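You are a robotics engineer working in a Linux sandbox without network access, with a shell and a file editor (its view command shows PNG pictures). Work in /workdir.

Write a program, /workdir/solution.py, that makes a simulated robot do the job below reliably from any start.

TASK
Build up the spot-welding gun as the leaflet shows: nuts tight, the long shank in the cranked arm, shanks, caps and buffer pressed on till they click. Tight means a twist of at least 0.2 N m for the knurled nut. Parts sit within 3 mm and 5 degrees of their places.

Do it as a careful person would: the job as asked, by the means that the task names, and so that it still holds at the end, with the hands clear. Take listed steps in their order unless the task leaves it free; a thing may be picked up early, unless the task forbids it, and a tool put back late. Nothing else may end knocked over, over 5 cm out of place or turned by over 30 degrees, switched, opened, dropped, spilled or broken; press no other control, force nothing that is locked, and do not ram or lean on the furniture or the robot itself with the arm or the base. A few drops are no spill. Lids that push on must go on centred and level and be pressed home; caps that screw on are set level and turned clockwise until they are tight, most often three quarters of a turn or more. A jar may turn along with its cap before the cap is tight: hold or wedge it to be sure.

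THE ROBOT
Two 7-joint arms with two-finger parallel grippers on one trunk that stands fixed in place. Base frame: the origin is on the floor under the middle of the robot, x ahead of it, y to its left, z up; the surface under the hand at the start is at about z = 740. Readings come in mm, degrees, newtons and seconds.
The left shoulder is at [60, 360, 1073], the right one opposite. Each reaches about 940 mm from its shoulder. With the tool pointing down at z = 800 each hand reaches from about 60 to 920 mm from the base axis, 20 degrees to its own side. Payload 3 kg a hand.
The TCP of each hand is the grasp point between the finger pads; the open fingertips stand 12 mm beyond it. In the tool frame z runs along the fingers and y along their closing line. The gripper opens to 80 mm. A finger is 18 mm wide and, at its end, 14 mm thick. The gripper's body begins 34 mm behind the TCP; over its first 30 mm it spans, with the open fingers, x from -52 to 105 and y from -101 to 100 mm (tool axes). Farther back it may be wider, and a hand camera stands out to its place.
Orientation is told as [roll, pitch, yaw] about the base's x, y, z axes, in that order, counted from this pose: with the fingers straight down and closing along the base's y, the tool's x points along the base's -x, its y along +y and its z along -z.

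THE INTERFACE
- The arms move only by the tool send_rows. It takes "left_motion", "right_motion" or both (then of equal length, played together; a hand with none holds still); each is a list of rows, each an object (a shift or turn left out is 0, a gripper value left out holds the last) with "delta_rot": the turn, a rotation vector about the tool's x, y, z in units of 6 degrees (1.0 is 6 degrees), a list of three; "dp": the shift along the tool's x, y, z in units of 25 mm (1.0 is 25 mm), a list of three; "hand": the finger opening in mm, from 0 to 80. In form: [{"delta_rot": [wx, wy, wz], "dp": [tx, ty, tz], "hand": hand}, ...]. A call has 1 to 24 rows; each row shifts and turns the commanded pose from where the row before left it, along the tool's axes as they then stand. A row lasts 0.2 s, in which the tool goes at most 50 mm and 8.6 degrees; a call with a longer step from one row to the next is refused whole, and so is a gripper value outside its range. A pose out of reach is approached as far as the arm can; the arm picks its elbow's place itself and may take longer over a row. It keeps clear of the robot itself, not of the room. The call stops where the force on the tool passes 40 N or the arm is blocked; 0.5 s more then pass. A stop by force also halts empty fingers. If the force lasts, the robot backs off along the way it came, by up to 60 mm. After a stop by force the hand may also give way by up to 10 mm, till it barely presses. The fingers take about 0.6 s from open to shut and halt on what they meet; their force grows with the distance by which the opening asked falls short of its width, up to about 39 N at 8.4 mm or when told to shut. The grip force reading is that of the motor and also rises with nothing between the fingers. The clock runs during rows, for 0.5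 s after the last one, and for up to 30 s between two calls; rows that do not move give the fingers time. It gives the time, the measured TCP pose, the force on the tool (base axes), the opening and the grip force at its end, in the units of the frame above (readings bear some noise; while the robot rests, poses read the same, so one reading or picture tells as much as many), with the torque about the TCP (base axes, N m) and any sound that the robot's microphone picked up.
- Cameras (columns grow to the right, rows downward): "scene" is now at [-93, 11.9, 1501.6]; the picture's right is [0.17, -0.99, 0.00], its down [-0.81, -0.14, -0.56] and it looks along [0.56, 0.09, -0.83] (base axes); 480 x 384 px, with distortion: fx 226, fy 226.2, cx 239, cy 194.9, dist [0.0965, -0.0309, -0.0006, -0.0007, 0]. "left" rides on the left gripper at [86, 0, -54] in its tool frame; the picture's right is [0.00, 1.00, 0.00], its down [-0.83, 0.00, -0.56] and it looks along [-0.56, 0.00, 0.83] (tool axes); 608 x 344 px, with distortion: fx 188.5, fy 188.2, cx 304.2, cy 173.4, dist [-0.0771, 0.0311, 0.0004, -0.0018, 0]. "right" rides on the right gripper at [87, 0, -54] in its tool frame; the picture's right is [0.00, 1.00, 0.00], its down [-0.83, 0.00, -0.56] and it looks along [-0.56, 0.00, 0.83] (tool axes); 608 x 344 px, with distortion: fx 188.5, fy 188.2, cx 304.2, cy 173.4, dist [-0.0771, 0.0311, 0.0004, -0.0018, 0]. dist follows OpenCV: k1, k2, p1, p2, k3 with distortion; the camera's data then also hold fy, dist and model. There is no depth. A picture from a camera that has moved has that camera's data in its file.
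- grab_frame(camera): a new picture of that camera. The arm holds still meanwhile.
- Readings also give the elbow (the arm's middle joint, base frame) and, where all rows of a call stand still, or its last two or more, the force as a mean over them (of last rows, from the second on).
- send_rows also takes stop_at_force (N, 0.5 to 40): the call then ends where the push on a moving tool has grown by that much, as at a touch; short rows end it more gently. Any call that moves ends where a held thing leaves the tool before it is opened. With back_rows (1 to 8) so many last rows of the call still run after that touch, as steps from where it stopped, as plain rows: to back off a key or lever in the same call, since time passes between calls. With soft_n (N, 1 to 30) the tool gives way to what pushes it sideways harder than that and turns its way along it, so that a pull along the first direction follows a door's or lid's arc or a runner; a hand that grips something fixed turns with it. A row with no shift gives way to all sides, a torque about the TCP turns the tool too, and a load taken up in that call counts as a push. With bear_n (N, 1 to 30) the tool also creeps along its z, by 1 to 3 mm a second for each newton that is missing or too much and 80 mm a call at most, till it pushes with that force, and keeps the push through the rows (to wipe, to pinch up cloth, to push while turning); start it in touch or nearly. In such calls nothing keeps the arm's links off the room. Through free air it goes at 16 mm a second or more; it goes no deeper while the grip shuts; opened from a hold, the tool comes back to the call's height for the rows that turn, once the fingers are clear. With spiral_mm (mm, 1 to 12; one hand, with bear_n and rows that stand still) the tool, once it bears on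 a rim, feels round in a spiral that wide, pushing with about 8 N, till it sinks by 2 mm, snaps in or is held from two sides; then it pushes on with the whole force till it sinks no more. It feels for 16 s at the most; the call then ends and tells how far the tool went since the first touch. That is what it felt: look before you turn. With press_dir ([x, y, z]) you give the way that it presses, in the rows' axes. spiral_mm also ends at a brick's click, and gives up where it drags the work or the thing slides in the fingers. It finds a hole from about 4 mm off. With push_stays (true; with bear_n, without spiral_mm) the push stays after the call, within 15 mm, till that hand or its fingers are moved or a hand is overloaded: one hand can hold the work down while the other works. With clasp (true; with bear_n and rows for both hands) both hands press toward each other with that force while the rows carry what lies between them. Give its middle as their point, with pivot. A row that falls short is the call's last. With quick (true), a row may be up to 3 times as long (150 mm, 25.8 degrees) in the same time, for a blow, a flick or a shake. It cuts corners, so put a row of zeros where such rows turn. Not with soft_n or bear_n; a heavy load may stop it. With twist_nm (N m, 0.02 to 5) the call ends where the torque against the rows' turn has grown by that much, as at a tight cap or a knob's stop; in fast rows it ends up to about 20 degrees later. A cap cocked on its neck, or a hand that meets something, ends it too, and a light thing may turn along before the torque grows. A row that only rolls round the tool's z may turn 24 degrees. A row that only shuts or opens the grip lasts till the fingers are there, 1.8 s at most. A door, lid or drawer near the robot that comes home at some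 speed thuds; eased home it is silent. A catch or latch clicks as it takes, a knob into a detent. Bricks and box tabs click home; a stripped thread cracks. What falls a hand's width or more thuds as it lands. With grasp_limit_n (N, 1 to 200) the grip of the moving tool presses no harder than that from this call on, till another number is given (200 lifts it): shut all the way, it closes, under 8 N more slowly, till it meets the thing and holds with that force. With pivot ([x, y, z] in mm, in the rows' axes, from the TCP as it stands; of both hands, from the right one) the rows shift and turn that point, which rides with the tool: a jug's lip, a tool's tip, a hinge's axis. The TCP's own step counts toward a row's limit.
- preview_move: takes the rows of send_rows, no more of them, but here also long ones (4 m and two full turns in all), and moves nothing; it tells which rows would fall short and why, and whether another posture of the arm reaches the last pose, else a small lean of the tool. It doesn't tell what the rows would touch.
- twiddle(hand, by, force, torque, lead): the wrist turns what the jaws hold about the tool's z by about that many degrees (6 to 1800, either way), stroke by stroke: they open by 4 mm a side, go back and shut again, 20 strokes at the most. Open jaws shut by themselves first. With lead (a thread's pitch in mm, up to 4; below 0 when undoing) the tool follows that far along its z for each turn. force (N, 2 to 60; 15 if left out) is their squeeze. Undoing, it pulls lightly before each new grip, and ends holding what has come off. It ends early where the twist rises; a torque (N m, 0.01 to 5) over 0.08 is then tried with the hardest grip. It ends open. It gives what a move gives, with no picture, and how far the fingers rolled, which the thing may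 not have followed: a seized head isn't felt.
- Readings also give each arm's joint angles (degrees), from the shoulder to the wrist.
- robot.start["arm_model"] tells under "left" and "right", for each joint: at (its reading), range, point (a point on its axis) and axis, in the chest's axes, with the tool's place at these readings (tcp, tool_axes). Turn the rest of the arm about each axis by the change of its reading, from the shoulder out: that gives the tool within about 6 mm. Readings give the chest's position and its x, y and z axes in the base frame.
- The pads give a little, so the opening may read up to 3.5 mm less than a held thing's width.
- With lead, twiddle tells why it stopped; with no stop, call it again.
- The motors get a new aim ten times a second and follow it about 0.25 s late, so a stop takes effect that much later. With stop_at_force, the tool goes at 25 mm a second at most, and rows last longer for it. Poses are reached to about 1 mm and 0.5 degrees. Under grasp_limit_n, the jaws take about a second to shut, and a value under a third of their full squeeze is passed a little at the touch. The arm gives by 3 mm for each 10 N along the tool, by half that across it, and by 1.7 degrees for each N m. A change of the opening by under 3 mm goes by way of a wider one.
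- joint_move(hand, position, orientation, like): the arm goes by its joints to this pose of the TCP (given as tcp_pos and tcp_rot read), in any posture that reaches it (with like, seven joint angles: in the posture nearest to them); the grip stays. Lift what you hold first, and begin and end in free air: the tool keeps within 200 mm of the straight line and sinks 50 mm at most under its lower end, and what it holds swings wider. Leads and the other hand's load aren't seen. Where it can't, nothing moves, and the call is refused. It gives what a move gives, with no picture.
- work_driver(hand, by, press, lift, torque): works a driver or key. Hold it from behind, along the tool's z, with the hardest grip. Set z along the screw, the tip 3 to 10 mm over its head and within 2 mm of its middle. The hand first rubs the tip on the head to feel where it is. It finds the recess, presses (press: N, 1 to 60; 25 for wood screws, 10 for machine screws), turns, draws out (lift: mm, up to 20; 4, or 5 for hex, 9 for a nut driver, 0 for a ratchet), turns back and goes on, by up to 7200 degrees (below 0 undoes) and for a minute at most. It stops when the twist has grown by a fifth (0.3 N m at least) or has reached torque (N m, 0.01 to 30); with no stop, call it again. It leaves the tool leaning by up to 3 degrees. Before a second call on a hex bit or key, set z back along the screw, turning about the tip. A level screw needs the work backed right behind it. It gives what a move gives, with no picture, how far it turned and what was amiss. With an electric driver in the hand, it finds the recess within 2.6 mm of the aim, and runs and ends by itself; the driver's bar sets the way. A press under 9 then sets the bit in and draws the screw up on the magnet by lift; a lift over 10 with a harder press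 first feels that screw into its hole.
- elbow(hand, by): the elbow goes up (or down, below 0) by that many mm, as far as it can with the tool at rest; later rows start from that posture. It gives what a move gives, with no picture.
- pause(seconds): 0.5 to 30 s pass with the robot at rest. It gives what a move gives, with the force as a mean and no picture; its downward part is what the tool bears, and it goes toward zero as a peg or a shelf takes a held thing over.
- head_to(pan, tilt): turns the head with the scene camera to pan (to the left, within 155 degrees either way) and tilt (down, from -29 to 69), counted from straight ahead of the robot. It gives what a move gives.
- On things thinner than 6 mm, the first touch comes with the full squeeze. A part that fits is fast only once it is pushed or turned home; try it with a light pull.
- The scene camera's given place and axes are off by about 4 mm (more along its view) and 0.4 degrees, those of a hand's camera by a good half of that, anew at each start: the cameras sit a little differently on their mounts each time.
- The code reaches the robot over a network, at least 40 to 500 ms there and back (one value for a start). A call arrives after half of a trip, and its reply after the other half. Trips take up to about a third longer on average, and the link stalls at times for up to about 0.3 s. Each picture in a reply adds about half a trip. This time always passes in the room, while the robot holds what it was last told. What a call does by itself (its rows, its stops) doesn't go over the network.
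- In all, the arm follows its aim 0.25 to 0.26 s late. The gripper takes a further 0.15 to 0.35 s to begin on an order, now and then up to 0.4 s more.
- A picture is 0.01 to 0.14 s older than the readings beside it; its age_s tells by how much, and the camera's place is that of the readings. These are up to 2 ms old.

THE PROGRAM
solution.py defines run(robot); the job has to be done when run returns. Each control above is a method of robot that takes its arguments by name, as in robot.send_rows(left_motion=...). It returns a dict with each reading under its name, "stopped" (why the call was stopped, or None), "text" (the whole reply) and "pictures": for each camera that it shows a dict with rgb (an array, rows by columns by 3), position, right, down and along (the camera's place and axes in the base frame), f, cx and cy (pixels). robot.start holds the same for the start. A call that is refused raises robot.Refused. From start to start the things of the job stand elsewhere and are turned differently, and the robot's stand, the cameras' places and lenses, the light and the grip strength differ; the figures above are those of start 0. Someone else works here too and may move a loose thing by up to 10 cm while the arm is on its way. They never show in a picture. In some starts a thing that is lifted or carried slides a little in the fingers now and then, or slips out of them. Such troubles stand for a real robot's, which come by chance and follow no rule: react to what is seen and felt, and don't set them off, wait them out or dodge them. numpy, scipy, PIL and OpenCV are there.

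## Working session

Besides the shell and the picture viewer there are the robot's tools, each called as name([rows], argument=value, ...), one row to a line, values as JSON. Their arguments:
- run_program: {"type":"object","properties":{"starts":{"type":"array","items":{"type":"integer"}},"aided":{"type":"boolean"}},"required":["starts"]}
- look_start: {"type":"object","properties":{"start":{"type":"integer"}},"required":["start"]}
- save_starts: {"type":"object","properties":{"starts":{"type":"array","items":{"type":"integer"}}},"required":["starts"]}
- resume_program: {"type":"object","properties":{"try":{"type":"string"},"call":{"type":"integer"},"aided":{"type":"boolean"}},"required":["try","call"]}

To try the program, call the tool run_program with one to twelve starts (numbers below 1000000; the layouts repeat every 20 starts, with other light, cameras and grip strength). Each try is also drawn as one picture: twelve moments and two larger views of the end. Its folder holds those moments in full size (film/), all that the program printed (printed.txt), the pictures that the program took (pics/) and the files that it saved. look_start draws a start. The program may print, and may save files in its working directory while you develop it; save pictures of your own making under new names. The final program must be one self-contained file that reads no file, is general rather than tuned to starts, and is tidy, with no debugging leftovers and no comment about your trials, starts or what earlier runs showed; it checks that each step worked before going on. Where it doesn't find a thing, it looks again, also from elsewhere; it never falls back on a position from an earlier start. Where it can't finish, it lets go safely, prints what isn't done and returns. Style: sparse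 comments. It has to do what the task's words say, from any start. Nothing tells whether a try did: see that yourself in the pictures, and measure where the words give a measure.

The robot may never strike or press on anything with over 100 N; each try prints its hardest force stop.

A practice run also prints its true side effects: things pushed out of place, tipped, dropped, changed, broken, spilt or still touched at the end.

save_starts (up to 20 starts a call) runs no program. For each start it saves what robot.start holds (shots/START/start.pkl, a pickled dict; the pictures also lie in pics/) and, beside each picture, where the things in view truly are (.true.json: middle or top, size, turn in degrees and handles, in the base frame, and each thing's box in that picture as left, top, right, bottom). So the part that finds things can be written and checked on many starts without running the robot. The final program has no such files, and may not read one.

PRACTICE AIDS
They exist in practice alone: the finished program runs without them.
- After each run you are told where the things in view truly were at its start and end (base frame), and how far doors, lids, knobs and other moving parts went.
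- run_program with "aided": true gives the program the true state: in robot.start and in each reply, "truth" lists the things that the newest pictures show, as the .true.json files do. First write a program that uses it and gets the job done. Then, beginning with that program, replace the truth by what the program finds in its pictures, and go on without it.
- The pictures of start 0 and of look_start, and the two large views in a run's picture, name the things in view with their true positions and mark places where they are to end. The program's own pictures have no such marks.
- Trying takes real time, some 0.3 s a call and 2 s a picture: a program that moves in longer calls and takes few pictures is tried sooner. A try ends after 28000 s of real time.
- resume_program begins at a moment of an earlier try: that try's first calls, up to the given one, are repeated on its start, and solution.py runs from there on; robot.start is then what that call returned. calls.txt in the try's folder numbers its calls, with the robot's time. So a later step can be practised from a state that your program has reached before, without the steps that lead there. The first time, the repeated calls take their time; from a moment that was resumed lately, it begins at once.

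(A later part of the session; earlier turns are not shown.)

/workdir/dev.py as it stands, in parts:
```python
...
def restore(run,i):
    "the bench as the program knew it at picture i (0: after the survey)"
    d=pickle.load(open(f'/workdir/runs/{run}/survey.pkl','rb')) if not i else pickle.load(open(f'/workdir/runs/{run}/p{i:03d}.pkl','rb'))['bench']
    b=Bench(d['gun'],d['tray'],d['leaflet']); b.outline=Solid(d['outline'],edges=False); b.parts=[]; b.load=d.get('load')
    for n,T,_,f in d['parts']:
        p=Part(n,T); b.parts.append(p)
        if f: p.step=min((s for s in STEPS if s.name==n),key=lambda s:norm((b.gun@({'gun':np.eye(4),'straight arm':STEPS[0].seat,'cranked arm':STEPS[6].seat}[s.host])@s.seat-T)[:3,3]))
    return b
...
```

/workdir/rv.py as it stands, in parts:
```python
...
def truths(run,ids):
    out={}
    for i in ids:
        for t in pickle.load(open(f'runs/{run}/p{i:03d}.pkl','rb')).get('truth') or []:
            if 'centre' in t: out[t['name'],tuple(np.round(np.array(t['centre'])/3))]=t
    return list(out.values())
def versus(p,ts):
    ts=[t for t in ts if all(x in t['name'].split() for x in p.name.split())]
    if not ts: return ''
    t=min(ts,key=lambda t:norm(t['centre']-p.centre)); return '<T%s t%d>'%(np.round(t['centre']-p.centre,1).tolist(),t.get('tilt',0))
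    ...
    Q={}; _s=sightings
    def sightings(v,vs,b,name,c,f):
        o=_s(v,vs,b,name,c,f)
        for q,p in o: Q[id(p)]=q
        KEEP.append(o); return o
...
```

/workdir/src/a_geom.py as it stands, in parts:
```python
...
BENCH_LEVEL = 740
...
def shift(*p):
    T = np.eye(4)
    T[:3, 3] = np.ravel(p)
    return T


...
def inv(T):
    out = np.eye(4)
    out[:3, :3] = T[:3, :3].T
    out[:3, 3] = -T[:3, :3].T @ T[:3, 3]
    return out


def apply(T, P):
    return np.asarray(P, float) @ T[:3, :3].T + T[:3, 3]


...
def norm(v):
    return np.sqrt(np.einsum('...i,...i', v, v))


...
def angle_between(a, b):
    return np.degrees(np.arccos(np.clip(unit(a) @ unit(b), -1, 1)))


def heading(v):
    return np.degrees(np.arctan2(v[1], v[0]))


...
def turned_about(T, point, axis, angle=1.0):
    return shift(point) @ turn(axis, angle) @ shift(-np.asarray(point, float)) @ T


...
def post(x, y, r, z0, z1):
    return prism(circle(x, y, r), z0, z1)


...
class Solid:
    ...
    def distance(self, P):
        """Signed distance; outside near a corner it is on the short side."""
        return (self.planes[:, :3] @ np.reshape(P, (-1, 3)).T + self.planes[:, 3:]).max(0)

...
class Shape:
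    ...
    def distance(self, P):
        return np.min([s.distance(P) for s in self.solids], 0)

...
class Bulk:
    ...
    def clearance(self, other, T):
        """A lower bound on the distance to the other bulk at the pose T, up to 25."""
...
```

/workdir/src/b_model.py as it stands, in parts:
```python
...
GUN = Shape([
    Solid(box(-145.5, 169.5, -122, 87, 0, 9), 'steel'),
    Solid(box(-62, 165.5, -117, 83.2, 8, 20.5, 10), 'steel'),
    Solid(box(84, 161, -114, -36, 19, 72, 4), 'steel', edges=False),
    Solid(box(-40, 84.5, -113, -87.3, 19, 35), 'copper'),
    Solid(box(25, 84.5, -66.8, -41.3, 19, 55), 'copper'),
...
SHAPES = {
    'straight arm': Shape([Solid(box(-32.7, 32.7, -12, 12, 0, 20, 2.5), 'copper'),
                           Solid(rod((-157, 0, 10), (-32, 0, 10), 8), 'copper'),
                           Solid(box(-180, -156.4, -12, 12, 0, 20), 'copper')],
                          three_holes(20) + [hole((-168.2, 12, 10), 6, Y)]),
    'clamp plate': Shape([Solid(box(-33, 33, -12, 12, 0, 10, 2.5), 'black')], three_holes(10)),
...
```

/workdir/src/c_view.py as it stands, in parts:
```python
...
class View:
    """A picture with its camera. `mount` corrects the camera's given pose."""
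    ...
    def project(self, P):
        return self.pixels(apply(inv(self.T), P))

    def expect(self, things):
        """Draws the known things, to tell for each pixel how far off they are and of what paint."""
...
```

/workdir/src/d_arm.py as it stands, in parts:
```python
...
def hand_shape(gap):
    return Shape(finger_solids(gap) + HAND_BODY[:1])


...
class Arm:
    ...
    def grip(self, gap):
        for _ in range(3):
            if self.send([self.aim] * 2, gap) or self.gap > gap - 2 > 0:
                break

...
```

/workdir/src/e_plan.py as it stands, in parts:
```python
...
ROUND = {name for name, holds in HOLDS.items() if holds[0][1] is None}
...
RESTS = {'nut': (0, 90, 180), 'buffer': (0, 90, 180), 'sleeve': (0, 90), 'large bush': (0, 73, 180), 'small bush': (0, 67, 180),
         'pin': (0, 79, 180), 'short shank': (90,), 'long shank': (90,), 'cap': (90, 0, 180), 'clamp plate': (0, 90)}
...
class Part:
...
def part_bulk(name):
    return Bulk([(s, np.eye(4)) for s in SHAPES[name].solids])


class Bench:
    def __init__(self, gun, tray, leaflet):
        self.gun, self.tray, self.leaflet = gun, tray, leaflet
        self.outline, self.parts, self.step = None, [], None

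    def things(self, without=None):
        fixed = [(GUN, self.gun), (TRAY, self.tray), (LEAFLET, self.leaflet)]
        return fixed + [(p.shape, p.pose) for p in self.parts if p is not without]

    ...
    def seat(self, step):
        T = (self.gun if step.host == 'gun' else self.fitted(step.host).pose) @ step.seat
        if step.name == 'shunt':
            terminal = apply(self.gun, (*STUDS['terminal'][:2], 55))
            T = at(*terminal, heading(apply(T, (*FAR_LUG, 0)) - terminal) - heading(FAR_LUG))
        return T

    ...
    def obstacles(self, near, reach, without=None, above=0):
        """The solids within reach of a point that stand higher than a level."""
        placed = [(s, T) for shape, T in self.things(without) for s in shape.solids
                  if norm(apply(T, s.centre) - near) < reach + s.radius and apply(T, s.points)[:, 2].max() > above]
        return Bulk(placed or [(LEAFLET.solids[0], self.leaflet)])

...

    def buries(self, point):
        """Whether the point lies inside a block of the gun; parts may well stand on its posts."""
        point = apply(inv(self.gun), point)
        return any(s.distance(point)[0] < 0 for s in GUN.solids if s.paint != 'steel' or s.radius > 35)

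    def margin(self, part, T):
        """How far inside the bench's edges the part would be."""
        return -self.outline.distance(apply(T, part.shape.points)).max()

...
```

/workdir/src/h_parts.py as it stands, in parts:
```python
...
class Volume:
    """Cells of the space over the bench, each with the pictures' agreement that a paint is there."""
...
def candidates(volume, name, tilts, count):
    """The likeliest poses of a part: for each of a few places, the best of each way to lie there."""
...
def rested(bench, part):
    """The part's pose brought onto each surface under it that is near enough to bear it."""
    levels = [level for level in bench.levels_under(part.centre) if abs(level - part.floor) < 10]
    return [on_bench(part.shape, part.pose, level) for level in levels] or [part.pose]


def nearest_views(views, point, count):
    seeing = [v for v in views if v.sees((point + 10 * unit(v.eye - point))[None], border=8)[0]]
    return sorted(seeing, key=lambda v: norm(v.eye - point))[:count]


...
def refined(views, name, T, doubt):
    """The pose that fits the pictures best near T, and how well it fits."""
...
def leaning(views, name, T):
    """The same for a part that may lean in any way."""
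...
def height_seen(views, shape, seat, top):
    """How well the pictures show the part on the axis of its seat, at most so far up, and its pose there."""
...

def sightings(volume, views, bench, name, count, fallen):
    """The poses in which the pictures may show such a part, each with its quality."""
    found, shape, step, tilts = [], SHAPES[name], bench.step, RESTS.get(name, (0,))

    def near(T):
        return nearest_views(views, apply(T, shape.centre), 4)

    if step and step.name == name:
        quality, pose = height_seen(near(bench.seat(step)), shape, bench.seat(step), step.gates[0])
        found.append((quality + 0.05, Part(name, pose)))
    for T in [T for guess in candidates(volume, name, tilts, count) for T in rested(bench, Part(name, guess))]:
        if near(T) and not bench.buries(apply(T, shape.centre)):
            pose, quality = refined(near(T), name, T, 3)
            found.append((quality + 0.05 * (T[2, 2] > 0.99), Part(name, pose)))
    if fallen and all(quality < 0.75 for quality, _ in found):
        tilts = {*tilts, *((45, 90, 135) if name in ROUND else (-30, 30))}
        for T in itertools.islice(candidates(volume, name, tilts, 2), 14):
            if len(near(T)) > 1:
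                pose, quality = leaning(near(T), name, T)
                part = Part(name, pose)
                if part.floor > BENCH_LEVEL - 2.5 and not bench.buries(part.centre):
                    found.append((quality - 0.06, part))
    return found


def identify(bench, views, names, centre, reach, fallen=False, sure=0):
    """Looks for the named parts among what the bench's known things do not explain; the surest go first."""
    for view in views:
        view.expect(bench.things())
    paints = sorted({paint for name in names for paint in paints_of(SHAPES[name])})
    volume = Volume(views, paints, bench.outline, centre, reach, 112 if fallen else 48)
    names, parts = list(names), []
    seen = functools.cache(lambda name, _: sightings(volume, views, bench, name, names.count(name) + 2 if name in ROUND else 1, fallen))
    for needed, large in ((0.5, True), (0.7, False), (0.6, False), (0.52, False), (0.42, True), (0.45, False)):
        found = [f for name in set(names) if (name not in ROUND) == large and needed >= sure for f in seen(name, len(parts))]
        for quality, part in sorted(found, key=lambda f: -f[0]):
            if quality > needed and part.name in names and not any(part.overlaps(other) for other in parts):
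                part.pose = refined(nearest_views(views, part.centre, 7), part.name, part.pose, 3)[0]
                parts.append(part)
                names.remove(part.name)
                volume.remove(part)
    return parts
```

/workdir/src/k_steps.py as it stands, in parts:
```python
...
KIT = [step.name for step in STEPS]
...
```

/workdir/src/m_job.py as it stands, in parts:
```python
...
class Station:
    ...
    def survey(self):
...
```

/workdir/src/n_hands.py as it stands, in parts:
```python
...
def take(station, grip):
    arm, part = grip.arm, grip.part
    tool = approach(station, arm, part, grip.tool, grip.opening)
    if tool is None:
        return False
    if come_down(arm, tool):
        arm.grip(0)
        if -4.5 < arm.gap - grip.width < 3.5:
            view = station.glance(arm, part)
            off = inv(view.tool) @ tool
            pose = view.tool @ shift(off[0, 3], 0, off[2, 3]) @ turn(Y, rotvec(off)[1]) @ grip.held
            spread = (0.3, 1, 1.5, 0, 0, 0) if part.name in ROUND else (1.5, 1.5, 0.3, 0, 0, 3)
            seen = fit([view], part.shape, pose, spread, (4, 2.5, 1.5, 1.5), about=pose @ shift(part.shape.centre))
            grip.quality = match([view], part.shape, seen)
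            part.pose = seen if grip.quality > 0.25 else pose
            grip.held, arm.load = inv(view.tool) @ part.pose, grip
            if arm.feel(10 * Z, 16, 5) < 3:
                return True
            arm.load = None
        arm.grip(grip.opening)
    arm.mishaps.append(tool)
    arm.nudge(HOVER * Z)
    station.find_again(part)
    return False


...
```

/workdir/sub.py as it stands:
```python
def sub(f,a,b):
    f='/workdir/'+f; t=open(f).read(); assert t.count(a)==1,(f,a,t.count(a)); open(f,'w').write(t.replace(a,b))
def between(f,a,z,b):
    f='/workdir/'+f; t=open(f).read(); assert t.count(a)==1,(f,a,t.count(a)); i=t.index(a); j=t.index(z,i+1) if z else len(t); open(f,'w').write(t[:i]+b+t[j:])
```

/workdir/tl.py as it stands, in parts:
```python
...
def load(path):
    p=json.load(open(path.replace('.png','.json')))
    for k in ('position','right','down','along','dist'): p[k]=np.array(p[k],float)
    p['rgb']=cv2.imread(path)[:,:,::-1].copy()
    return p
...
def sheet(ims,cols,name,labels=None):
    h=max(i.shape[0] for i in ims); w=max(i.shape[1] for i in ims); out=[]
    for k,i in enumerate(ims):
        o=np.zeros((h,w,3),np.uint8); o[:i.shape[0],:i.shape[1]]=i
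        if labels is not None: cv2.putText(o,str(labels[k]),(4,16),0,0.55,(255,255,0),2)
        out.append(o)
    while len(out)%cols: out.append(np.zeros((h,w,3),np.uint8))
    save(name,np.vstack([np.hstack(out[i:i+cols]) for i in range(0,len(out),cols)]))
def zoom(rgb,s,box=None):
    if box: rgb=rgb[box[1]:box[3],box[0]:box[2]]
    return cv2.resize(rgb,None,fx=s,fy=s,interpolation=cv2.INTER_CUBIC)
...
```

```bash
cd /workdir && sed -i 's/^    KEEP=\[\]$/    KEEP=[]; import dev; dev.sightings=sightings/' rv.py && export OMP_NUM_THREADS=1; (python rv.py 012 > o0 2>&1 & python rv.py 015 016 > o1 2>&1; wait); cat o0 o1 | cut -c1-200
```

```text
012_start12 0 p26 1 2s straight arm g[443, 177, 11] t0 q0.88 <T[0.3, 1.6, -0.8] t0> missing []
012_start12 3 p43 1 2s buffer g[197, -53, 10] t0 q0.77 <T[-0.4, 1.9, -0.8] t0> missing []
012_start12 8 p70 1 2s small bush g[17, -201, 7] t0 q0.83 <T[0.0, 1.4, -0.1] t0> missing []
012_start12 8 p77 1 1s small bush g[13, -198, 7] t0 q0.81 <T[-0.2, 0.8, 0.2] t0> missing []
012_start12 8 p84 1 1s small bush g[14, -198, 7] t0 q0.81 <T[-0.3, 1.1, 0.1] t0> missing []
012_start12 9 p101 1 7s pin g[12, -196, 7] t79 q0.68 <T[-0.1, 0.9, -0.4] t78> missing []
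012_start12 9 p106 1 6s pin g[15, -197, 7] t79 q0.61 <T[-0.1, 3.1, -0.5] t79> missing []
012_start12 9 p111 1 6s pin g[13, -199, 7] t79 q0.59 <T[1.5, 2.8, -0.5] t79> missing []
012_start12 9 p116 1 6s pin g[13, -196, 7] t79 q0.67 <T[-0.2, 0.4, -0.5] t79> missing []
012_start12 9 p121 1 1s pin g[8, -201, 7] t79 q0.76 <T[-0.7, 2.2, -0.5] t79> missing []
012_start12 9 p128 1 2s pin g[6, -206, 19] t0 q0.89 <T[1.0, 3.0, -0.1] t0> missing []
012_start12 9 p136 1 7s pin g[4, -211, 7] t79 q0.68 <T[0.6, 0.2, -0.6] t78> missing []
012_start12 9 p141 1 6s pin g[12, -196, 7] t79 q0.66 <T[0.2, -0.0, -0.5] t79> missing []
012_start12 9 p145 2 9s pin g[12, -196, 8] t79 q0.66 <T[0.3, -0.3, -0.7] t79> missing []
012_start13 1 p28 1 2s clamp plate g[-182, -120, 5] t0 q0.85 <T[-0.9, 2.1, -0.3] t0> missing []
012_start13 1 p32 1 2s clamp plate g[-182, -120, 5] t0 q0.84 <T[-0.8, 2.2, -0.2] t0> missing []
012_start13 1 p36 1 2s clamp plate g[-182, -120, 5] t0 q0.85 <T[-0.8, 2.0, 0.0] t0> missing []
012_start13 1 p40 1 2s clamp plate g[-182, -120, 5] t0 q0.82 <T[-0.6, 2.3, -0.2] t0> missing []
012_start13 1 p44 1 2s clamp plate g[-182, -120, 5] t0 q0.84 <T[-0.7, 2.0, -0.0] t0> missing []
012_start13 1 p48 1 1s clamp plate g[-181, -205, 5] t0 q0.86 <T[-1.0, 1.7, -0.1] t0> missing []
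012_start13 10 p89 1 1s side plate g[11, -223, 5] t0 q0.93 <T[-0.6, 1.4, 0.2] t0> missing []
012_start13 12 p104 1 4s  missing ['nut']
012_start13 12 p109 2 6s  missing ['nut']
012_start13 12 p150 1 6s nut g[75, 25, 28] t0 q0.72 <T[-2.2, 2.9, 1.3] t17> missing ['nut']
012_start13 12 p155 1 5s nut g[34, -27, 33] t89 q0.57 <T[-1.0, 1.7, -0.8] t90> missing ['nut']
012_start14 6 p49 1 2s cranked arm g[-540, -162, 21] t0 q0.75 <T[-0.8, 1.0, -1.4] t0> missing []
012_start15 0 p26 1 3s straight arm g[-80, -100, 49] t0 q0.80 <T[-0.3, 0.1, -1.4] t2> missing []
012_start15 0 p31 2 6s straight arm g[-80, -100, 49] t0 q0.80 <T[-0.3, -0.0, -1.3] t2> missing []
012_start15 3 p51 1 2s buffer g[-33, -198, 10] t0 q0.79 <T[-0.7, -0.5, -0.8] t0> missing []
012_start16 0 p25 1 8s straight arm g[-116, -215, 10] t0 q0.65 <T[0.9, 1.8, -1.4] t0> missing []
012_start16 4 p47 1 5s washer g[43, 26, 23] t0 q0.74 <T[0.6, 1.4, -1.9] t180> missing []
012_start17 6 p51 1 7s cranked arm g[-308, -146, 21] t0 q0.80 <T[0.8, -0.5, 0.0] t0> | side plate g[-252, -10, 22] t0 q0.52 <T[18.5, -3.1, -15.9] t0> missing []
012_start17 10 p71 1 1s side plate g[-249, 8, 5] t0 q0.95 <T[0.1, -0.4, 0.7] t0> missing []
012_start17 18 p118 1 3s  missing ['cap']
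012_start17 18 p123 2 8s cap g[-185, -65, 8] t89 q0.55  missing []
012_start17 19 p131 1 1s cap g[-173, -73, 9] t89 q0.55  missing []
012_start17 19 p136 2 7s cap g[-172, -72, 8] t89 q0.53  missing []
012_start18 3 p38 1 2s buffer g[291, -194, 9] t89 q0.80 <T[-0.5, -0.1, 0.1] t87> missing []
012_start18 3 p43 1 1s buffer g[-131, -198, 10] t0 q0.86 <T[0.1, 0.5, -0.6] t0> missing []
012_start18 6 p61 1 2s cranked arm g[-350, -77, 21] t0 q0.78 <T[-0.6, 0.4, -0.3] t0> missing []
012_start18 10 p84 1 1s side plate g[-58, -224, 5] t0 q0.95 <T[-0.4, -0.4, 0.4] t0> missing []
012_start18 12 p98 1 5s nut g[313, -118, 24] t65 q0.54 <T[-2.9, -6.8, -8.4] t0> missing []
012_start18 12 p103 2 4s nut g[321, -121, 16] t0 q0.85 <T[-0.2, 0.7, -0.5] t0> missing []
012_start18 13 p112 1 2s shunt g[-563, 31, 8] t0 q0.83 <T[-0.7, -0.1, -0.2] t0> missing []
012_start18 13 p118 1 2s shunt g[-79, -144, 8] t0 q0.83 <T[-0.2, 0.4, -0.6] t0> missing []
012_start18 13 p123 1 3s  missing ['shunt']
012_start18 13 p125 2 2s  missing ['shunt']
012_start19 1 p28 1 2s clamp plate g[-194, -117, 5] t0 q0.82 <T[-1.1, 0.3, -0.4] t0> missing []
012_start19 1 p34 1 2s clamp plate g[269, -217, 5] t0 q0.83 <T[-0.8, 0.6, -0.4] t180> missing []
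012_start19 6 p61 1 1s cranked arm g[-463, -74, 20] t0 q0.81 <T[-0.7, 0.8, -0.4] t0> missing []
012_start19 8 p76 1 1s small bush g[-131, -198, 7] t0 q0.81 <T[-1.0, 0.8, -0.0] t0> missing []
012_start19 8 p83 1 1s small bush g[-136, -198, 7] t0 q0.83 <T[-1.5, 0.3, -0.1] t0> missing []
012_start19 8 p92 1 6s small bush g[-81, 107, 8] t67 q0.75 <T[-1.2, -0.2, 0.1] t67> missing []
015_start21 0 p27 1 2s straight arm g[-534, -148, 10] t0 q0.86 <T[0.1, 0.6, 0.1] t0> missing []
015_start22 0 p25 1 12s straight arm g[-28, -212, 11] t0 q0.68 <T[0.2, 0.1, -0.9] t0> missing []
015_start22 0 p30 2 13s straight arm g[-28, -212, 11] t0 q0.68 <T[0.1, 0.2, -0.8] t0> missing []
015_start22 0 p52 1 10s straight arm g[-27, -212, 11] t0 q0.76 <T[-0.3, -0.2, -1.0] t0> missing []
015_start22 7 p87 1 2s large bush g[140, -195, 12] t180 q0.76 <T[-0.4, 0.0, -0.2] t180> missing []
015_start22 7 p92 1 1s large bush g[-305, -142, 12] t73 q0.82 <T[-0.7, -0.5, -0.8] t73> missing []
015_start22 7 p97 1 2s large bush g[-260, -95, 12] t0 q0.80 <T[-0.3, 0.2, -0.0] t0> missing []
015_start23 6 p50 1 3s cranked arm g[-390, -198, 21] t0 q0.82 <T[0.8, -0.2, -0.8] t0> missing []
015_start23 6 p55 1 8s  missing ['cranked arm']
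015_start23 6 p60 2 14s cranked arm g[-300, -127, 21] t0 q0.73 <T[1.4, 0.4, -0.5] t0> missing []
015_start23 6 p66 1 1s cranked arm g[-492, -120, 21] t0 q0.80 <T[-0.2, 0.7, -0.3] t0> missing []
015_start23 6 p72 1 1s cranked arm g[-489, -114, 20] t0 q0.76 <T[-0.2, 0.7, 0.1] t0> missing []
015_start23 6 p78 1 1s cranked arm g[-489, -115, 20] t0 q0.77 <T[0.6, 0.3, -0.2] t0> missing []
015_start23 6 p84 1 1s cranked arm g[-487, -114, 20] t0 q0.76 <T[0.3, 0.2, 0.2] t0> missing []
015_start23 6 p90 1 1s cranked arm g[-486, -118, 20] t0 q0.77 <T[0.1, 0.3, -0.0] t0> missing []
015_start23 6 p96 1 1s cranked arm g[-490, -114, 21] t0 q0.78 <T[0.1, 0.5, -0.2] t0> missing []
015_start23 7 p106 1 2s large bush g[-4, -182, 12] t73 q0.77 <T[1.2, 0.7, -0.6] t73> missing []
015_start23 7 p111 1 2s large bush g[37, -197, 12] t0 q0.83 <T[0.8, 0.3, 0.4] t0> missing []
015_start24 0 p25 1 1s clamp plate g[-486, 203, 6] t0 q0.83 <T[-1.7, 0.3, -0.3] t0> missing []
015_start25 0 p25 1 1s side plate g[115, -196, 5] t0 q0.96 <T[-0.6, 1.0, 0.1] t0> missing []
015_start25 1 p35 1 1s clamp plate g[-242, 22, 4] t0 q0.92 <T[-1.3, 0.2, 0.7] t180> missing []
015_start25 7 p65 1 2s large bush g[289, -222, 12] t0 q0.85 <T[-0.9, 1.0, -0.0] t0> missing []
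015_start25 13 p99 1 2s shunt g[110, -199, 8] t0 q0.81 <T[-0.6, 1.1, -1.0] t0> missing []
015_start25 13 p104 1 2s shunt g[114, -198, 7] t0 q0.77 <T[-0.1, -0.1, -0.6] t0> missing []
015_start25 13 p111 1 8s shunt g[113, -194, 8] t0 q0.75 <T[-0.1, 0.3, -1.2] t0> missing []
015_start25 19 p150 1 2s cap g[-176, -2, 45] t89 q0.55  missing []
015_start25 19 p155 2 4s cap g[-176, -3, 45] t89 q0.56  missing []
015_start25 19 p194 1 1s  missing ['cap']
015_start25 19 p199 2 3s  missing ['cap']
015_start25 19 p222 1 5s cap g[-179, -8, 38] t99 q0.55  missing []
015_start25 19 p227 2 8s cap g[-179, -8, 39] t98 q0.54  missing []
015_start25 19 p266 1 1s  missing ['cap']
015_start25 19 p271 2 3s  missing ['cap']
015_start25 19 p311 1 4s cap g[-178, -5, 38] t91 q0.53  missing []
015_start25 19 p316 2 8s  missing ['cap']
015_start25 19 p356 1 5s cap g[-178, -9, 38] t99 q0.55  missing []
015_start25 19 p361 2 8s cap g[-177, -8, 36] t89 q0.54  missing []
015_start27 5 p45 1 7s sleeve g[93, 116, 9] t89 q0.67 <T[0.7, -0.5, -0.6] t90> missing []
015_start27 5 p50 1 5s sleeve g[189, -194, 9] t89 q0.69 <T[-0.3, 0.6, -0.9] t90> missing []
015_start27 8 p69 1 7s small bush g[198, 4, 7] t180 q0.62 <T[-0.1, -0.1, 0.0] t180> missing []
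015_start27 8 p74 1 5s small bush g[197, 7, 6] t180 q0.61 <T[-0.8, -0.4, 0.1] t180> missing []
015_start27 8 p80 1 5s small bush g[89, -194, 7] t180 q0.66  missing []
015_start27 8 p86 1 5s small bush g[91, -197, 7] t180 q0.65  missing []
015_start27 8 p92 1 5s small bush g[90, -193, 7] t180 q0.63 <T[-0.6, -0.1, 0.0] t180> missing []
015_start27 8 p98 1 5s small bush g[90, -197, 7] t180 q0.63  missing []
015_start27 8 p104 1 5s small bush g[91, -194, 6] t180 q0.67 <T[-0.5, -0.3, 0.1] t180> missing []
015_start27 8 p110 1 4s small bush g[91, -196, 7] t180 q0.67  missing []
015_start27 8 p116 1 5s small bush g[90, -195, 7] t180 q0.66 <T[0.3, -0.1, 0.0] t180> missing []
015_start27 8 p122 1 5s small bush g[91, -195, 7] t180 q0.63 <T[-0.1, -0.5, 0.1] t180> missing []
015_start27 8 p128 1 5s small bush g[91, -194, 7] t180 q0.66 <T[-0.3, -0.4, 0.1] t180> missing []
015_start27 8 p134 1 5s small bush g[90, -196, 7] t180 q0.65  missing []
015_start29 0 p25 1 2s nut g[241, -173, 7] t0 q0.86 <T[-0.1, -0.6, 0.3] t0> missing []
015_start29 4 p47 1 1s washer g[115, -12, 23] t0 q0.78 <T[-1.3, 0.1, -0.3] t0> missing []
015_start30 0 p25 1 2s nut g[387, -198, 7] t0 q0.90 <T[-0.3, 0.7, -0.2] t0> missing []
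015_start30 6 p54 1 8s cranked arm g[-531, -116, 21] t1 q0.65 <T[0.6, 0.5, -0.8] t0> missing []
015_start30 6 p59 2 3s cranked arm g[-531, -115, 20] t0 q0.76 <T[0.3, 0.6, -0.4] t0> missing []
015_start30 7 p69 1 1s large bush g[89, -220, 12] t0 q0.80 <T[-0.0, 1.4, -0.1] t0> missing []
015_start30 8 p79 1 1s small bush g[-36, -196, 7] t0 q0.79 <T[-0.7, 1.0, -0.1] t0> missing []
015_start30 10 p93 1 1s side plate g[77, -210, 5] t0 q0.93 <T[-0.6, 0.7, -0.0] t0> missing []
015_start30 13 p109 1 1s shunt g[-249, 72, 8] t0 q0.84 <T[-0.2, 0.5, -0.7] t0> missing []
015_start30 19 p146 1 3s  missing ['cap']
015_start30 19 p151 2 6s  missing ['cap']
015_start30 19 p190 1 1s  missing ['cap']
015_start30 19 p195 2 3s  missing ['cap']
015_start33 0 p25 1 2s clamp plate g[390, -196, 6] t0 q0.86 <T[0.6, 0.2, -0.4] t0> missing []
015_start33 3 p42 1 2s buffer g[264, 119, 10] t0 q0.85 <T[1.4, 0.2, -0.5] t0> missing []
015_start33 10 p78 1 1s side plate g[11, -224, 5] t0 q0.88 <T[0.3, -0.2, -0.1] t0> missing []
015_start33 13 p97 1 2s shunt g[140, -197, 8] t0 q0.82 <T[1.1, 0.1, -0.8] t0> missing []
015_start38 3 p38 1 2s buffer g[89, -214, 9] t89 q0.83 <T[-0.0, -0.4, -0.1] t87> missing []
015_start38 3 p43 1 2s buffer g[141, -197, 9] t89 q0.78 <T[-0.6, -0.4, 0.1] t87> missing []
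015_start38 3 p47 1 6s buffer g[141, -196, 9] t89 q0.73 <T[-0.9, -0.2, -0.1] t87> missing []
015_start38 3 p51 1 7s buffer g[141, -196, 9] t89 q0.72 <T[-0.8, -0.1, -0.0] t87> missing []
015_start38 3 p55 1 6s buffer g[141, -196, 9] t89 q0.70 <T[-0.8, -0.1, 0.0] t87> missing []
015_start38 3 p59 1 6s buffer g[141, -196, 9] t89 q0.71 <T[-0.8, -0.2, -0.0] t87> missing []
015_start38 3 p63 1 6s buffer g[141, -196, 9] t89 q0.72 <T[-1.0, -0.2, -0.1] t87> missing []
015_start38 3 p68 1 2s buffer g[91, -197, 9] t89 q0.85 <T[-0.1, -1.0, 0.1] t90> missing []
015_start38 5 p0 1 0s  missing []
015_start38 5 p82 2 9s  missing ['sleeve']
015_start38 5 p87 1 5s  missing ['sleeve']
015_start38 5 p92 1 6s  missing ['sleeve']
015_start38 5 p97 2 10s  missing ['sleeve']
015_start38 5 p0 1 0s  missing []
015_start38 5 p104 2 7s  missing ['sleeve']
015_start38 5 p0 1 0s  missing []
015_start38 5 p111 2 8s  missing ['sleeve']
015_start38 5 p0 1 0s  missing []
015_start38 5 p118 2 6s  missing ['sleeve']
015_start38 5 p0 1 0s  missing []
015_start38 5 p125 2 9s  missing ['sleeve']
015_start38 5 p0 1 0s  missing []
015_start38 5 p132 2 9s  missing ['sleeve']
015_start38 5 p0 1 0s  missing []
015_start38 5 p139 2 9s  missing ['sleeve']
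015_start38 5 p144 1 5s sleeve g[-55, -48, 47] t97 q0.53 <T[-180.2, -186.9, -31.7] t0> missing []
015_start38 5 p148 1 5s  missing ['sleeve']
015_start38 5 p153 2 11s  missing ['sleeve']
015_start38 5 p158 1 6s sleeve g[-60, -45, 42] t52 q0.57 <T[-183.4, -191.8, -27.3] t0> missing []
015_start38 5 p163 2 10s  missing ['sleeve']
015_start39 0 p25 1 2s clamp plate g[264, -196, 5] t0 q0.77 <T[0.3, -0.0, -0.2] t0> missing []
015_start39 8 p65 1 1s small bush g[-135, -197, 7] t0 q0.82 <T[-0.1, -0.1, 0.0] t0> missing []
015_start39 10 p79 1 1s side plate g[-41, -221, 5] t0 q0.94 <T[0.4, 0.0, -0.1] t0> missing []
015_start39 11 p87 1 2s nut g[64, -217, 7] t0 q0.81 <T[0.2, -0.6, -0.3] t0> missing []
015_start39 16 p115 1 4s short shank g[-36, -196, 8] t89 q0.60  missing []
016_start23 6 p38 1 1s cranked arm g[-490, -121, 20] t0 q0.78 <T[0.7, 0.1, 0.0] t0> missing []
016_start23 7 p49 1 1s large bush g[375, 181, 12] t180 q0.80 <T[-0.1, 0.4, 0.2] t180> missing []
016_start23 7 p54 1 1s large bush g[-40, -197, 12] t73 q0.78 <T[0.8, 0.5, -0.7] t73> missing []
016_start23 7 p59 1 2s large bush g[211, -216, 12] t0 q0.83 <T[0.6, 0.3, 0.2] t0> missing []
016_start24 0 p25 1 1s clamp plate g[-485, 203, 6] t0 q0.80 <T[-0.8, 0.6, -0.5] t0> missing []
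016_start24 4 p35 1 1s washer g[123, 20, 23] t0 q0.78 <T[-1.4, 0.7, -0.3] t180> missing []
016_start30 0 p25 1 1s nut g[388, -198, 7] t0 q0.89 <T[-0.6, 0.5, -0.3] t0> missing []
016_start30 7 p44 1 2s large bush g[240, -171, 12] t0 q0.84 <T[-0.2, 0.4, -0.1] t0> missing []
016_start33 0 p25 1 2s clamp plate g[390, -195, 5] t0 q0.86 <T[0.7, -0.2, -0.1] t0> missing []
016_start33 19 p75 1 4s cap g[222, -215, 8] t89 q0.64  missing []
```

```bash
cd /workdir && cat > /tmp/e4.py <<'EOF'
from sub import *
f='src/e_plan.py'
between(f,'    def buries(','    def margin(','''    def admits(self, part):
        """Whether the part can lie so: it touches something, and is not sunk in a block of the gun. It may stand on a post."""
        P = apply(inv(self.gun) @ part.pose, part.shape.P[::3])
        sunk = -min(s.distance(P).min() for s in GUN.solids if s.paint != 'steel' or s.radius > 35)
        air = min(part.floor - BENCH_LEVEL, self.obstacles(part.centre, part.shape.radius).clearance(part_bulk(part.name), part.pose))
        return sunk < 4.5 and air < 3.5 and part.floor > BENCH_LEVEL - 2.5

''')
sub(f,"        self.outline, self.parts, self.step = None, [], None\n","        self.outline, self.parts, self.step = None, [], None\n        self.empty_grabs = []\n")
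f='src/h_parts.py'
between(f,'def sightings(','def identify(','''def sightings(volume, views, bench, name, count, fallen):
    """The poses in which the pictures may show such a part, each with its quality."""
    found, shape, step, tilts = [], SHAPES[name], bench.step, RESTS.get(name, (0,))

    def near(T):
        return nearest_views(views, apply(T, shape.centre), 4)

    def note(pose, quality, bonus):
        part = Part(name, pose)
        if bench.admits(part):
            found.append((quality + bonus - 0.05 * min(sum(norm(part.centre - p) < 12 for p in bench.empty_grabs), 2), part))

    if step and step.name == name:
        quality, pose = height_seen(near(bench.seat(step)), shape, bench.seat(step), step.gates[0])
        found.append((quality + 0.05, Part(name, pose)))
    for T in [T for guess in candidates(volume, name, tilts, count) for T in rested(bench, Part(name, guess))]:
        if near(T):
            note(*refined(near(T), name, T, 3), 0.05 * (T[2, 2] > 0.99))
    if fallen and all(quality < 0.75 for quality, _ in found):
        for T in itertools.islice(candidates(volume, name, {*tilts, *((45, 90, 135) if name in ROUND else (-30, 30))}, 2), 14):
            if len(near(T)) > 1:
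                note(*leaning(near(T), name, T), -0.07)
    return found


''')
f='src/n_hands.py'
sub(f,'''        arm.grip(grip.opening)
    arm.mishaps.append(tool)
''','''        arm.grip(grip.opening)
    arm.mishaps.append(tool)
    station.bench.empty_grabs.append(part.centre)
''')
EOF
PYTHONPATH=.:$PYTHONPATH python /tmp/e4.py; export OMP_NUM_THREADS=1; cp o0 o0.old; cp o1 o1.old;  (python rv.py 012 > o0 2>&1 & python rv.py 015 016 > o1 2>&1; wait); diff <(cat o0.old o1.old | sed 's/ [0-9]*s / /; s/ q0\.[0-9]*//g') <(cat o0 o1| sed 's/ [0-9]*s / /; s/ q0\.[0-9]*//g') | cut -c1-200
```

```text
32c32
< 012_start17 6 p51 1 cranked arm g[-308, -146, 21] t0 <T[0.8, -0.5, 0.0] t0> | side plate g[-252, -10, 22] t0 <T[18.5, -3.1, -15.9] t0> missing []
---
> 012_start17 6 p51 1 cranked arm g[-308, -146, 21] t0 <T[0.8, -0.5, 0.0] t0> missing ['side plate']
131c131
< 015_start38 5 p82 2  missing ['sleeve']
---
> 015_start38 5 p82 2 sleeve g[-129, 36, 24] t0 <T[-264.2, -260.6, -8.7] t0> missing []
134c134
< 015_start38 5 p97 2  missing ['sleeve']
---
> 015_start38 5 p97 2 sleeve g[-129, 36, 24] t0 <T[-264.3, -260.3, -8.8] t0> missing []
136c136
< 015_start38 5 p104 2  missing ['sleeve']
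---
> 015_start38 5 p104 2 sleeve g[-129, 36, 24] t0 <T[-264.2, -260.6, -8.7] t0> missing []
138c138
< 015_start38 5 p111 2  missing ['sleeve']
---
> 015_start38 5 p111 2 sleeve g[-129, 36, 24] t0 <T[-264.6, -260.6, -8.7] t0> missing []
140c140
< 015_start38 5 p118 2  missing ['sleeve']
---
> 015_start38 5 p118 2 sleeve g[-128, 36, 24] t0 <T[-264.5, -260.2, -8.9] t0> missing []
142c142
< 015_start38 5 p125 2  missing ['sleeve']
---
> 015_start38 5 p125 2 sleeve g[-129, 36, 24] t0 <T[-264.4, -260.7, -8.8] t0> missing []
144c144
< 015_start38 5 p132 2  missing ['sleeve']
---
> 015_start38 5 p132 2 sleeve g[-129, 36, 24] t0 <T[-264.2, -260.9, -8.7] t0> missing []
146,147c146,147
< 015_start38 5 p139 2  missing ['sleeve']
< 015_start38 5 p144 1 sleeve g[-55, -48, 47] t97 <T[-180.2, -186.9, -31.7] t0> missing []
---
> 015_start38 5 p139 2 sleeve g[-129, 36, 24] t0 <T[-264.5, -260.7, -8.9] t0> missing []
> 015_start38 5 p144 1  missing ['sleeve']
149,151c149,151
< 015_start38 5 p153 2  missing ['sleeve']
< 015_start38 5 p158 1 sleeve g[-60, -45, 42] t52 <T[-183.4, -191.8, -27.3] t0> missing []
< 015_start38 5 p163 2  missing ['sleeve']
---
> 015_start38 5 p153 2 sleeve g[-130, 35, 24] t0 <T[-263.7, -261.3, -8.7] t0> missing []
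> 015_start38 5 p158 1  missing ['sleeve']
> 015_start38 5 p163 2 sleeve g[-129, 36, 24] t0 <T[-264.1, -261.2, -8.6] t0> missing []
```

```bash
cd /workdir && python - <<'EOF'
from sub import *
sub('src/e_plan.py',"P = apply(inv(self.gun) @ part.pose, part.shape.P[::3])","P = apply(inv(self.gun) @ part.pose, np.vstack([part.shape.P[::3], part.shape.centre]))")
EOF
cat > sv.py <<'EOF'
"replays the identification of a survey: python sv.py RUNGLOB..."
from dev import *
from rv import truths,versus
import glob,dev
def survey_views(run):
    d=pickle.load(open(f'runs/{run}/survey.pkl','rb')); views=[]
    for i in range(1,21):
        r=pickle.load(open(f'runs/{run}/p{i:03d}.pkl','rb'))
        if r['bench']: break
        mount,bias,bal=d['arms'][r['arm']]; pic=dict(r['pic']); pic['rgb']=cv2.imdecode(pic['rgb'],1); pic['position']=np.array(pic['position'])+bias
        v=View(pic,mount); v.tool=shift(bias-r['bias'])@r['tool']; v.masks=[(hand_shape(round(r['gap'])+1),v.tool)]; v.balance=bal; v.number=i; views.append(v)
    return views
if __name__=='__main__':
    Q={}; KEEP=[]; _s=sightings
    def sightings(*a):
        o=_s(*a); KEEP.append(o)
        for q,p in o: Q[id(p)]=q
        return o
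    dev.sightings=sightings
    for pat in sys.argv[1:]:
        for f in sorted(glob.glob(f'runs/{pat}*/survey.pkl')):
            run=f.split('/')[1]; t=time.time(); b=restore(run,0); old=b.parts; b.parts=[]; views=survey_views(run)
            new=identify(b,views,KIT,b.gun[:3,3],800); b.parts=new
            ch=[p for p in new if not any(q.name==p.name and norm(q.centre-p.centre)<2.5 and angle_between(q.pose[:3,2],p.pose[:3,2])<12 for q in old)]
            print(run,len(new),'%.0fs'%(time.time()-t),'low',[(p.name,round(float(Q[id(p)]),2)) for p in new if Q[id(p)]<0.58],'changed',[(p.name,apply(inv(b.gun),p.centre).round().tolist(),versus(p,truths(run,range(1,21)))) for p in ch],flush=True)
EOF
export OMP_NUM_THREADS=1; (python sv.py 012 016 > o0 2>&1 & python sv.py 015 > o1 2>&1; wait); cat o0 o1 | cut -c1-250
```

```text
012_start12 20 33s low [] changed []
012_start13 20 31s low [] changed []
012_start14 20 30s low [] changed []
012_start15 20 29s low [] changed []
012_start16 20 31s low [] changed []
012_start17 20 32s low [('shunt', 0.51)] changed [('shunt', [-372.0, 26.0, 8.0], '<T[3.8, -0.9, 0.0] t0>')]
012_start18 19 32s low [] changed []
012_start19 20 31s low [] changed []
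016_start23 20 30s low [] changed []
016_start24 20 31s low [] changed []
016_start30 20 30s low [] changed []
016_start33 20 29s low [] changed []
015_start21 20 32s low [] changed []
015_start22 20 29s low [] changed []
015_start23 20 29s low [] changed []
015_start24 20 30s low [] changed []
015_start25 20 31s low [] changed []
015_start27 20 33s low [('sleeve', 0.56)] changed []
015_start29 20 29s low [] changed []
015_start30 20 30s low [] changed []
015_start33 20 30s low [] changed []
015_start38 20 28s low [] changed [('sleeve', [134.0, -218.0, 15.0], '<T[-0.8, -0.7, -0.2] t0>')]
015_start39 20 30s low [] changed []
```

```bash
cd /workdir && cat > /tmp/t2.py <<'EOF'
from sv import *
ims=[]
for run in ('012_start17','012_start18'):
    b=restore(run,0); old=b.parts; b.parts=[]; views=survey_views(run)
    print(run,len(old),[ (p.name,p.centre,heading(p.pose[:3,0])) for p in old if p.name=='shunt'],[ (t['centre'],t['yaw']) for t in truths(run,range(1,21)) if 'shunt' in t['name']])
    for v in views: v.expect(b.things())
    vol=Volume(views,['copper'],b.outline,b.gun[:3,3],800,48)
    for T in candidates(vol,'shunt',(0,),2):
        for T in rested(b,Part('shunt',T)):
            near=nearest_views(views,apply(T,SHAPES['shunt'].centre),4); P,q=refined(near,'shunt',T,3); print('  ',apply(T,SHAPES['shunt'].centre),heading(T[:3,0]),'->',apply(P,SHAPES['shunt'].centre),heading(P[:3,0]),q,[v.number for v in near],b.admits(Part('shunt',P)))
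EOF
OMP_NUM_THREADS=1 PYTHONPATH=.:$PYTHONPATH python /tmp/t2.py
```

```text
012_start17 20 [('shunt', array([575.53, 511.8 , 747.16]), np.float64(-139.52939465603052))] [([576.0, 511.0, 747.0], -140.0)]
   [572.   512.   747.24] -130.0 -> [570.12 511.45 747.1 ] -132.9278709564227 0.46221527734203965 [17, 16, 19, 18] True
   [580.   516.   747.24] 145.0 -> [577.7  516.81 747.18] 143.48278763407237 0.13659679280951514 [17, 16, 19, 18] True
   [288.   176.   747.24] 115.0 -> [288.27 175.68 747.18] 114.91660611880688 0.17403908397930912 [20, 11, 14, 1] True
012_start18 20 [('shunt', array([644.17, 648.51, 747.06]), np.float64(59.567561835366256))] [([644.0, 648.0, 747.0], 60.0)]
   [648.   652.   747.24] 59.99999999999999 -> [644.28 648.52 747.07] 59.64395171755126 0.7838147143846147 [17, 16, 18, 19] True
   [640.   648.   747.24] 135.0 -> [638.33 647.88 747.1 ] 136.00285296083538 0.12135785119248046 [17, 16, 18, 19] True
   [380.   564.   747.24] 85.0 -> [381.03 562.12 747.26] 84.36959917512674 0.18234177846475547 [18, 19, 15, 1] True
   [376.   572.   747.24] 165.0 -> [377.2  572.92 747.17] 162.74425392790639 0.14430073808648405 [18, 19, 15, 1] True
```

```bash
cd /workdir && python - <<'EOF'
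from sub import *
sub('src/h_parts.py','''        if near(T):
            note(*refined(near(T), name, T, 3), 0.05 * (T[2, 2] > 0.99))
''','''        for swing in ((0,) if name in ROUND else (0, 7, -7)) if near(T) else ():
            note(*refined(near(T), name, turned_about(T, apply(T, shape.centre), Z, swing), 3), 0.05 * (T[2, 2] > 0.99))
''')
sub('sv.py',"'changed',","'lost',[(q.name,apply(inv(b.gun),q.centre).round().tolist(),versus(q,truths(run,range(1,21)))) for q in old if not any(q.name==p.name and norm(q.centre-p.centre)<2.5 for p in new)],'changed',")
EOF
export OMP_NUM_THREADS=1; (python sv.py 012_start17 > o0 2>&1 & python sv.py 012_start18 > o1 2>&1; wait); cat o0 o1 | cut -c1-250
```

```text
012_start17 20 39s low [] lost [] changed []
012_start18 19 37s low [] lost [('sleeve', [134.0, -218.0, 16.0], '<T[-0.9, -0.2, -0.4] t0>')] changed []
```

```bash
cd /workdir && cat > /tmp/t2.py <<'EOF'
from sv import *
ims=[];lab=[]
for run in ('012_start18','015_start38'):
    b=restore(run,0); old=b.parts; b.parts=[]; views=survey_views(run)
    for v in views: v.expect(b.things())
    vol=Volume(views,['grey'],b.outline,b.gun[:3,3],800,48)
    print(run)
    for T in candidates(vol,'sleeve',(0,90),8):
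        for T in rested(b,Part('sleeve',T)):
            near=nearest_views(views,apply(T,SHAPES['sleeve'].centre),4)
            if not near: continue
            P,q=refined(near,'sleeve',T,3); print('  ',apply(inv(b.gun)@P,SHAPES['sleeve'].centre).round(),round(P[2,2]),'%.2f'%q,[v.number for v in near],b.admits(Part('sleeve',P)))
    c=apply(b.gun,(134,-218,15))
    for v in nearest_views(views,c,4):
        uv=v.project(c); lo=np.clip(uv-40,0,v.size-80).astype(int); ims.append(gam(zoom(np.clip(v.img,0,255).astype(np.uint8),3,list(np.r_[lo,lo+80])),0.7)); lab.append(str(v.number))
sheet(ims,4,'v/a.png',lab)
EOF
OMP_NUM_THREADS=1 PYTHONPATH=.:$PYTHONPATH python /tmp/t2.py
```

```text
012_start18
   [-336. -188.   10.] 0 0.31 [19, 18, 13, 15] True
   [-336. -188.   10.] 0 0.31 [19, 18, 13, 15] True
   [-340. -187.   15.] 1 0.34 [19, 18, 13, 15] True
   [-265. -180.   10.] 0 0.31 [19, 20, 13, 15] True
   [-265. -180.   10.] 0 0.31 [19, 20, 13, 15] True
   [-259. -180.   15.] 1 0.27 [19, 20, 13, 15] True
   [-240.   31.   10.] 0 0.39 [16, 15, 19, 12] True
   [-241.   31.   10.] 0 0.39 [16, 15, 19, 12] True
   [-243.   29.   15.] 1 0.27 [16, 15, 19, 12] True
   [-274.   16.   10.] 0 0.31 [16, 15, 19, 18] True
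   [-274.   16.   10.] 0 0.31 [16, 15, 19, 18] True
   [-276.   11.   15.] 1 0.21 [16, 15, 19, 18] True
   [341.  70.  10.] 0 0.28 [4, 5, 6, 8] True
   [341.  70.  10.] 0 0.27 [4, 5, 6, 8] True
   [340.  73.  15.] 1 0.31 [4, 5, 6, 8] True
   [-126.   26.   19.] 0 0.23 [15, 16, 13, 2] False
   [-126.   26.   19.] 0 0.22 [15, 16, 13, 2] False
   [-132.   36.   15.] 1 0.09 [13, 2, 20, 1] False
   [-126.   36.   24.] 1 0.46 [2, 20, 1, 3] False
   [-322. -206.   10.] 0 0.29 [19, 13, 15, 1] True
   [-322. -206.   10.] 0 0.29 [19, 13, 15, 1] True
   [-271. -204.   30.] 0 0.18 [19, 13, 15, 1] False
   [-271. -204.   30.] 0 0.18 [19, 13, 15, 1] False
015_start38
   [-338. -188.   10.] 0 0.30 [19, 18, 13, 15] True
   [-339. -188.   10.] 0 0.30 [19, 18, 13, 15] True
   [-340. -187.   15.] 1 0.34 [19, 18, 13, 15] True
   [-266. -180.   10.] 0 0.32 [19, 20, 13, 15] True
   [-266. -180.   10.] 0 0.31 [19, 20, 13, 15] True
   [-258. -179.   15.] 1 0.28 [19, 20, 13, 15] True
   [-240.   30.   10.] 0 0.41 [16, 15, 19, 12] True
   [-240.   30.   10.] 0 0.40 [16, 15, 19, 12] True
   [-243.   30.   15.] 1 0.29 [16, 15, 19, 12] True
   [-273.   12.   10.] 0 0.33 [16, 15, 19, 18] True
   [-273.   12.   10.] 0 0.33 [16, 15, 19, 18] True
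   [-276.   12.   15.] 1 0.23 [16, 15, 19, 18] True
   [342.  72.  10.] 0 0.26 [4, 5, 6, 8] True
   [342.  72.  10.] 0 0.26 [4, 5, 6, 8] True
   [340.  73.  15.] 1 0.32 [4, 5, 6, 8] True
   [-273. -197.   10.] 0 0.33 [19, 20, 13, 15] True
   [-273. -197.   10.] 0 0.32 [19, 20, 13, 15] True
   [-129.   34.   24.] 1 0.43 [15, 13, 2, 20] False
   [-129.   31.   19.] 0 0.25 [13, 2, 12, 20] False
   [-129.   31.   19.] 0 0.25 [13, 2, 12, 20] False
   [ 134. -219.   15.] 1 0.72 [11, 10, 20, 3] True
   [ 129. -215.   22.] 0 0.33 [11, 10, 20, 12] False
   [ 129. -215.   22.] 0 0.33 [11, 10, 20, 12] False
```

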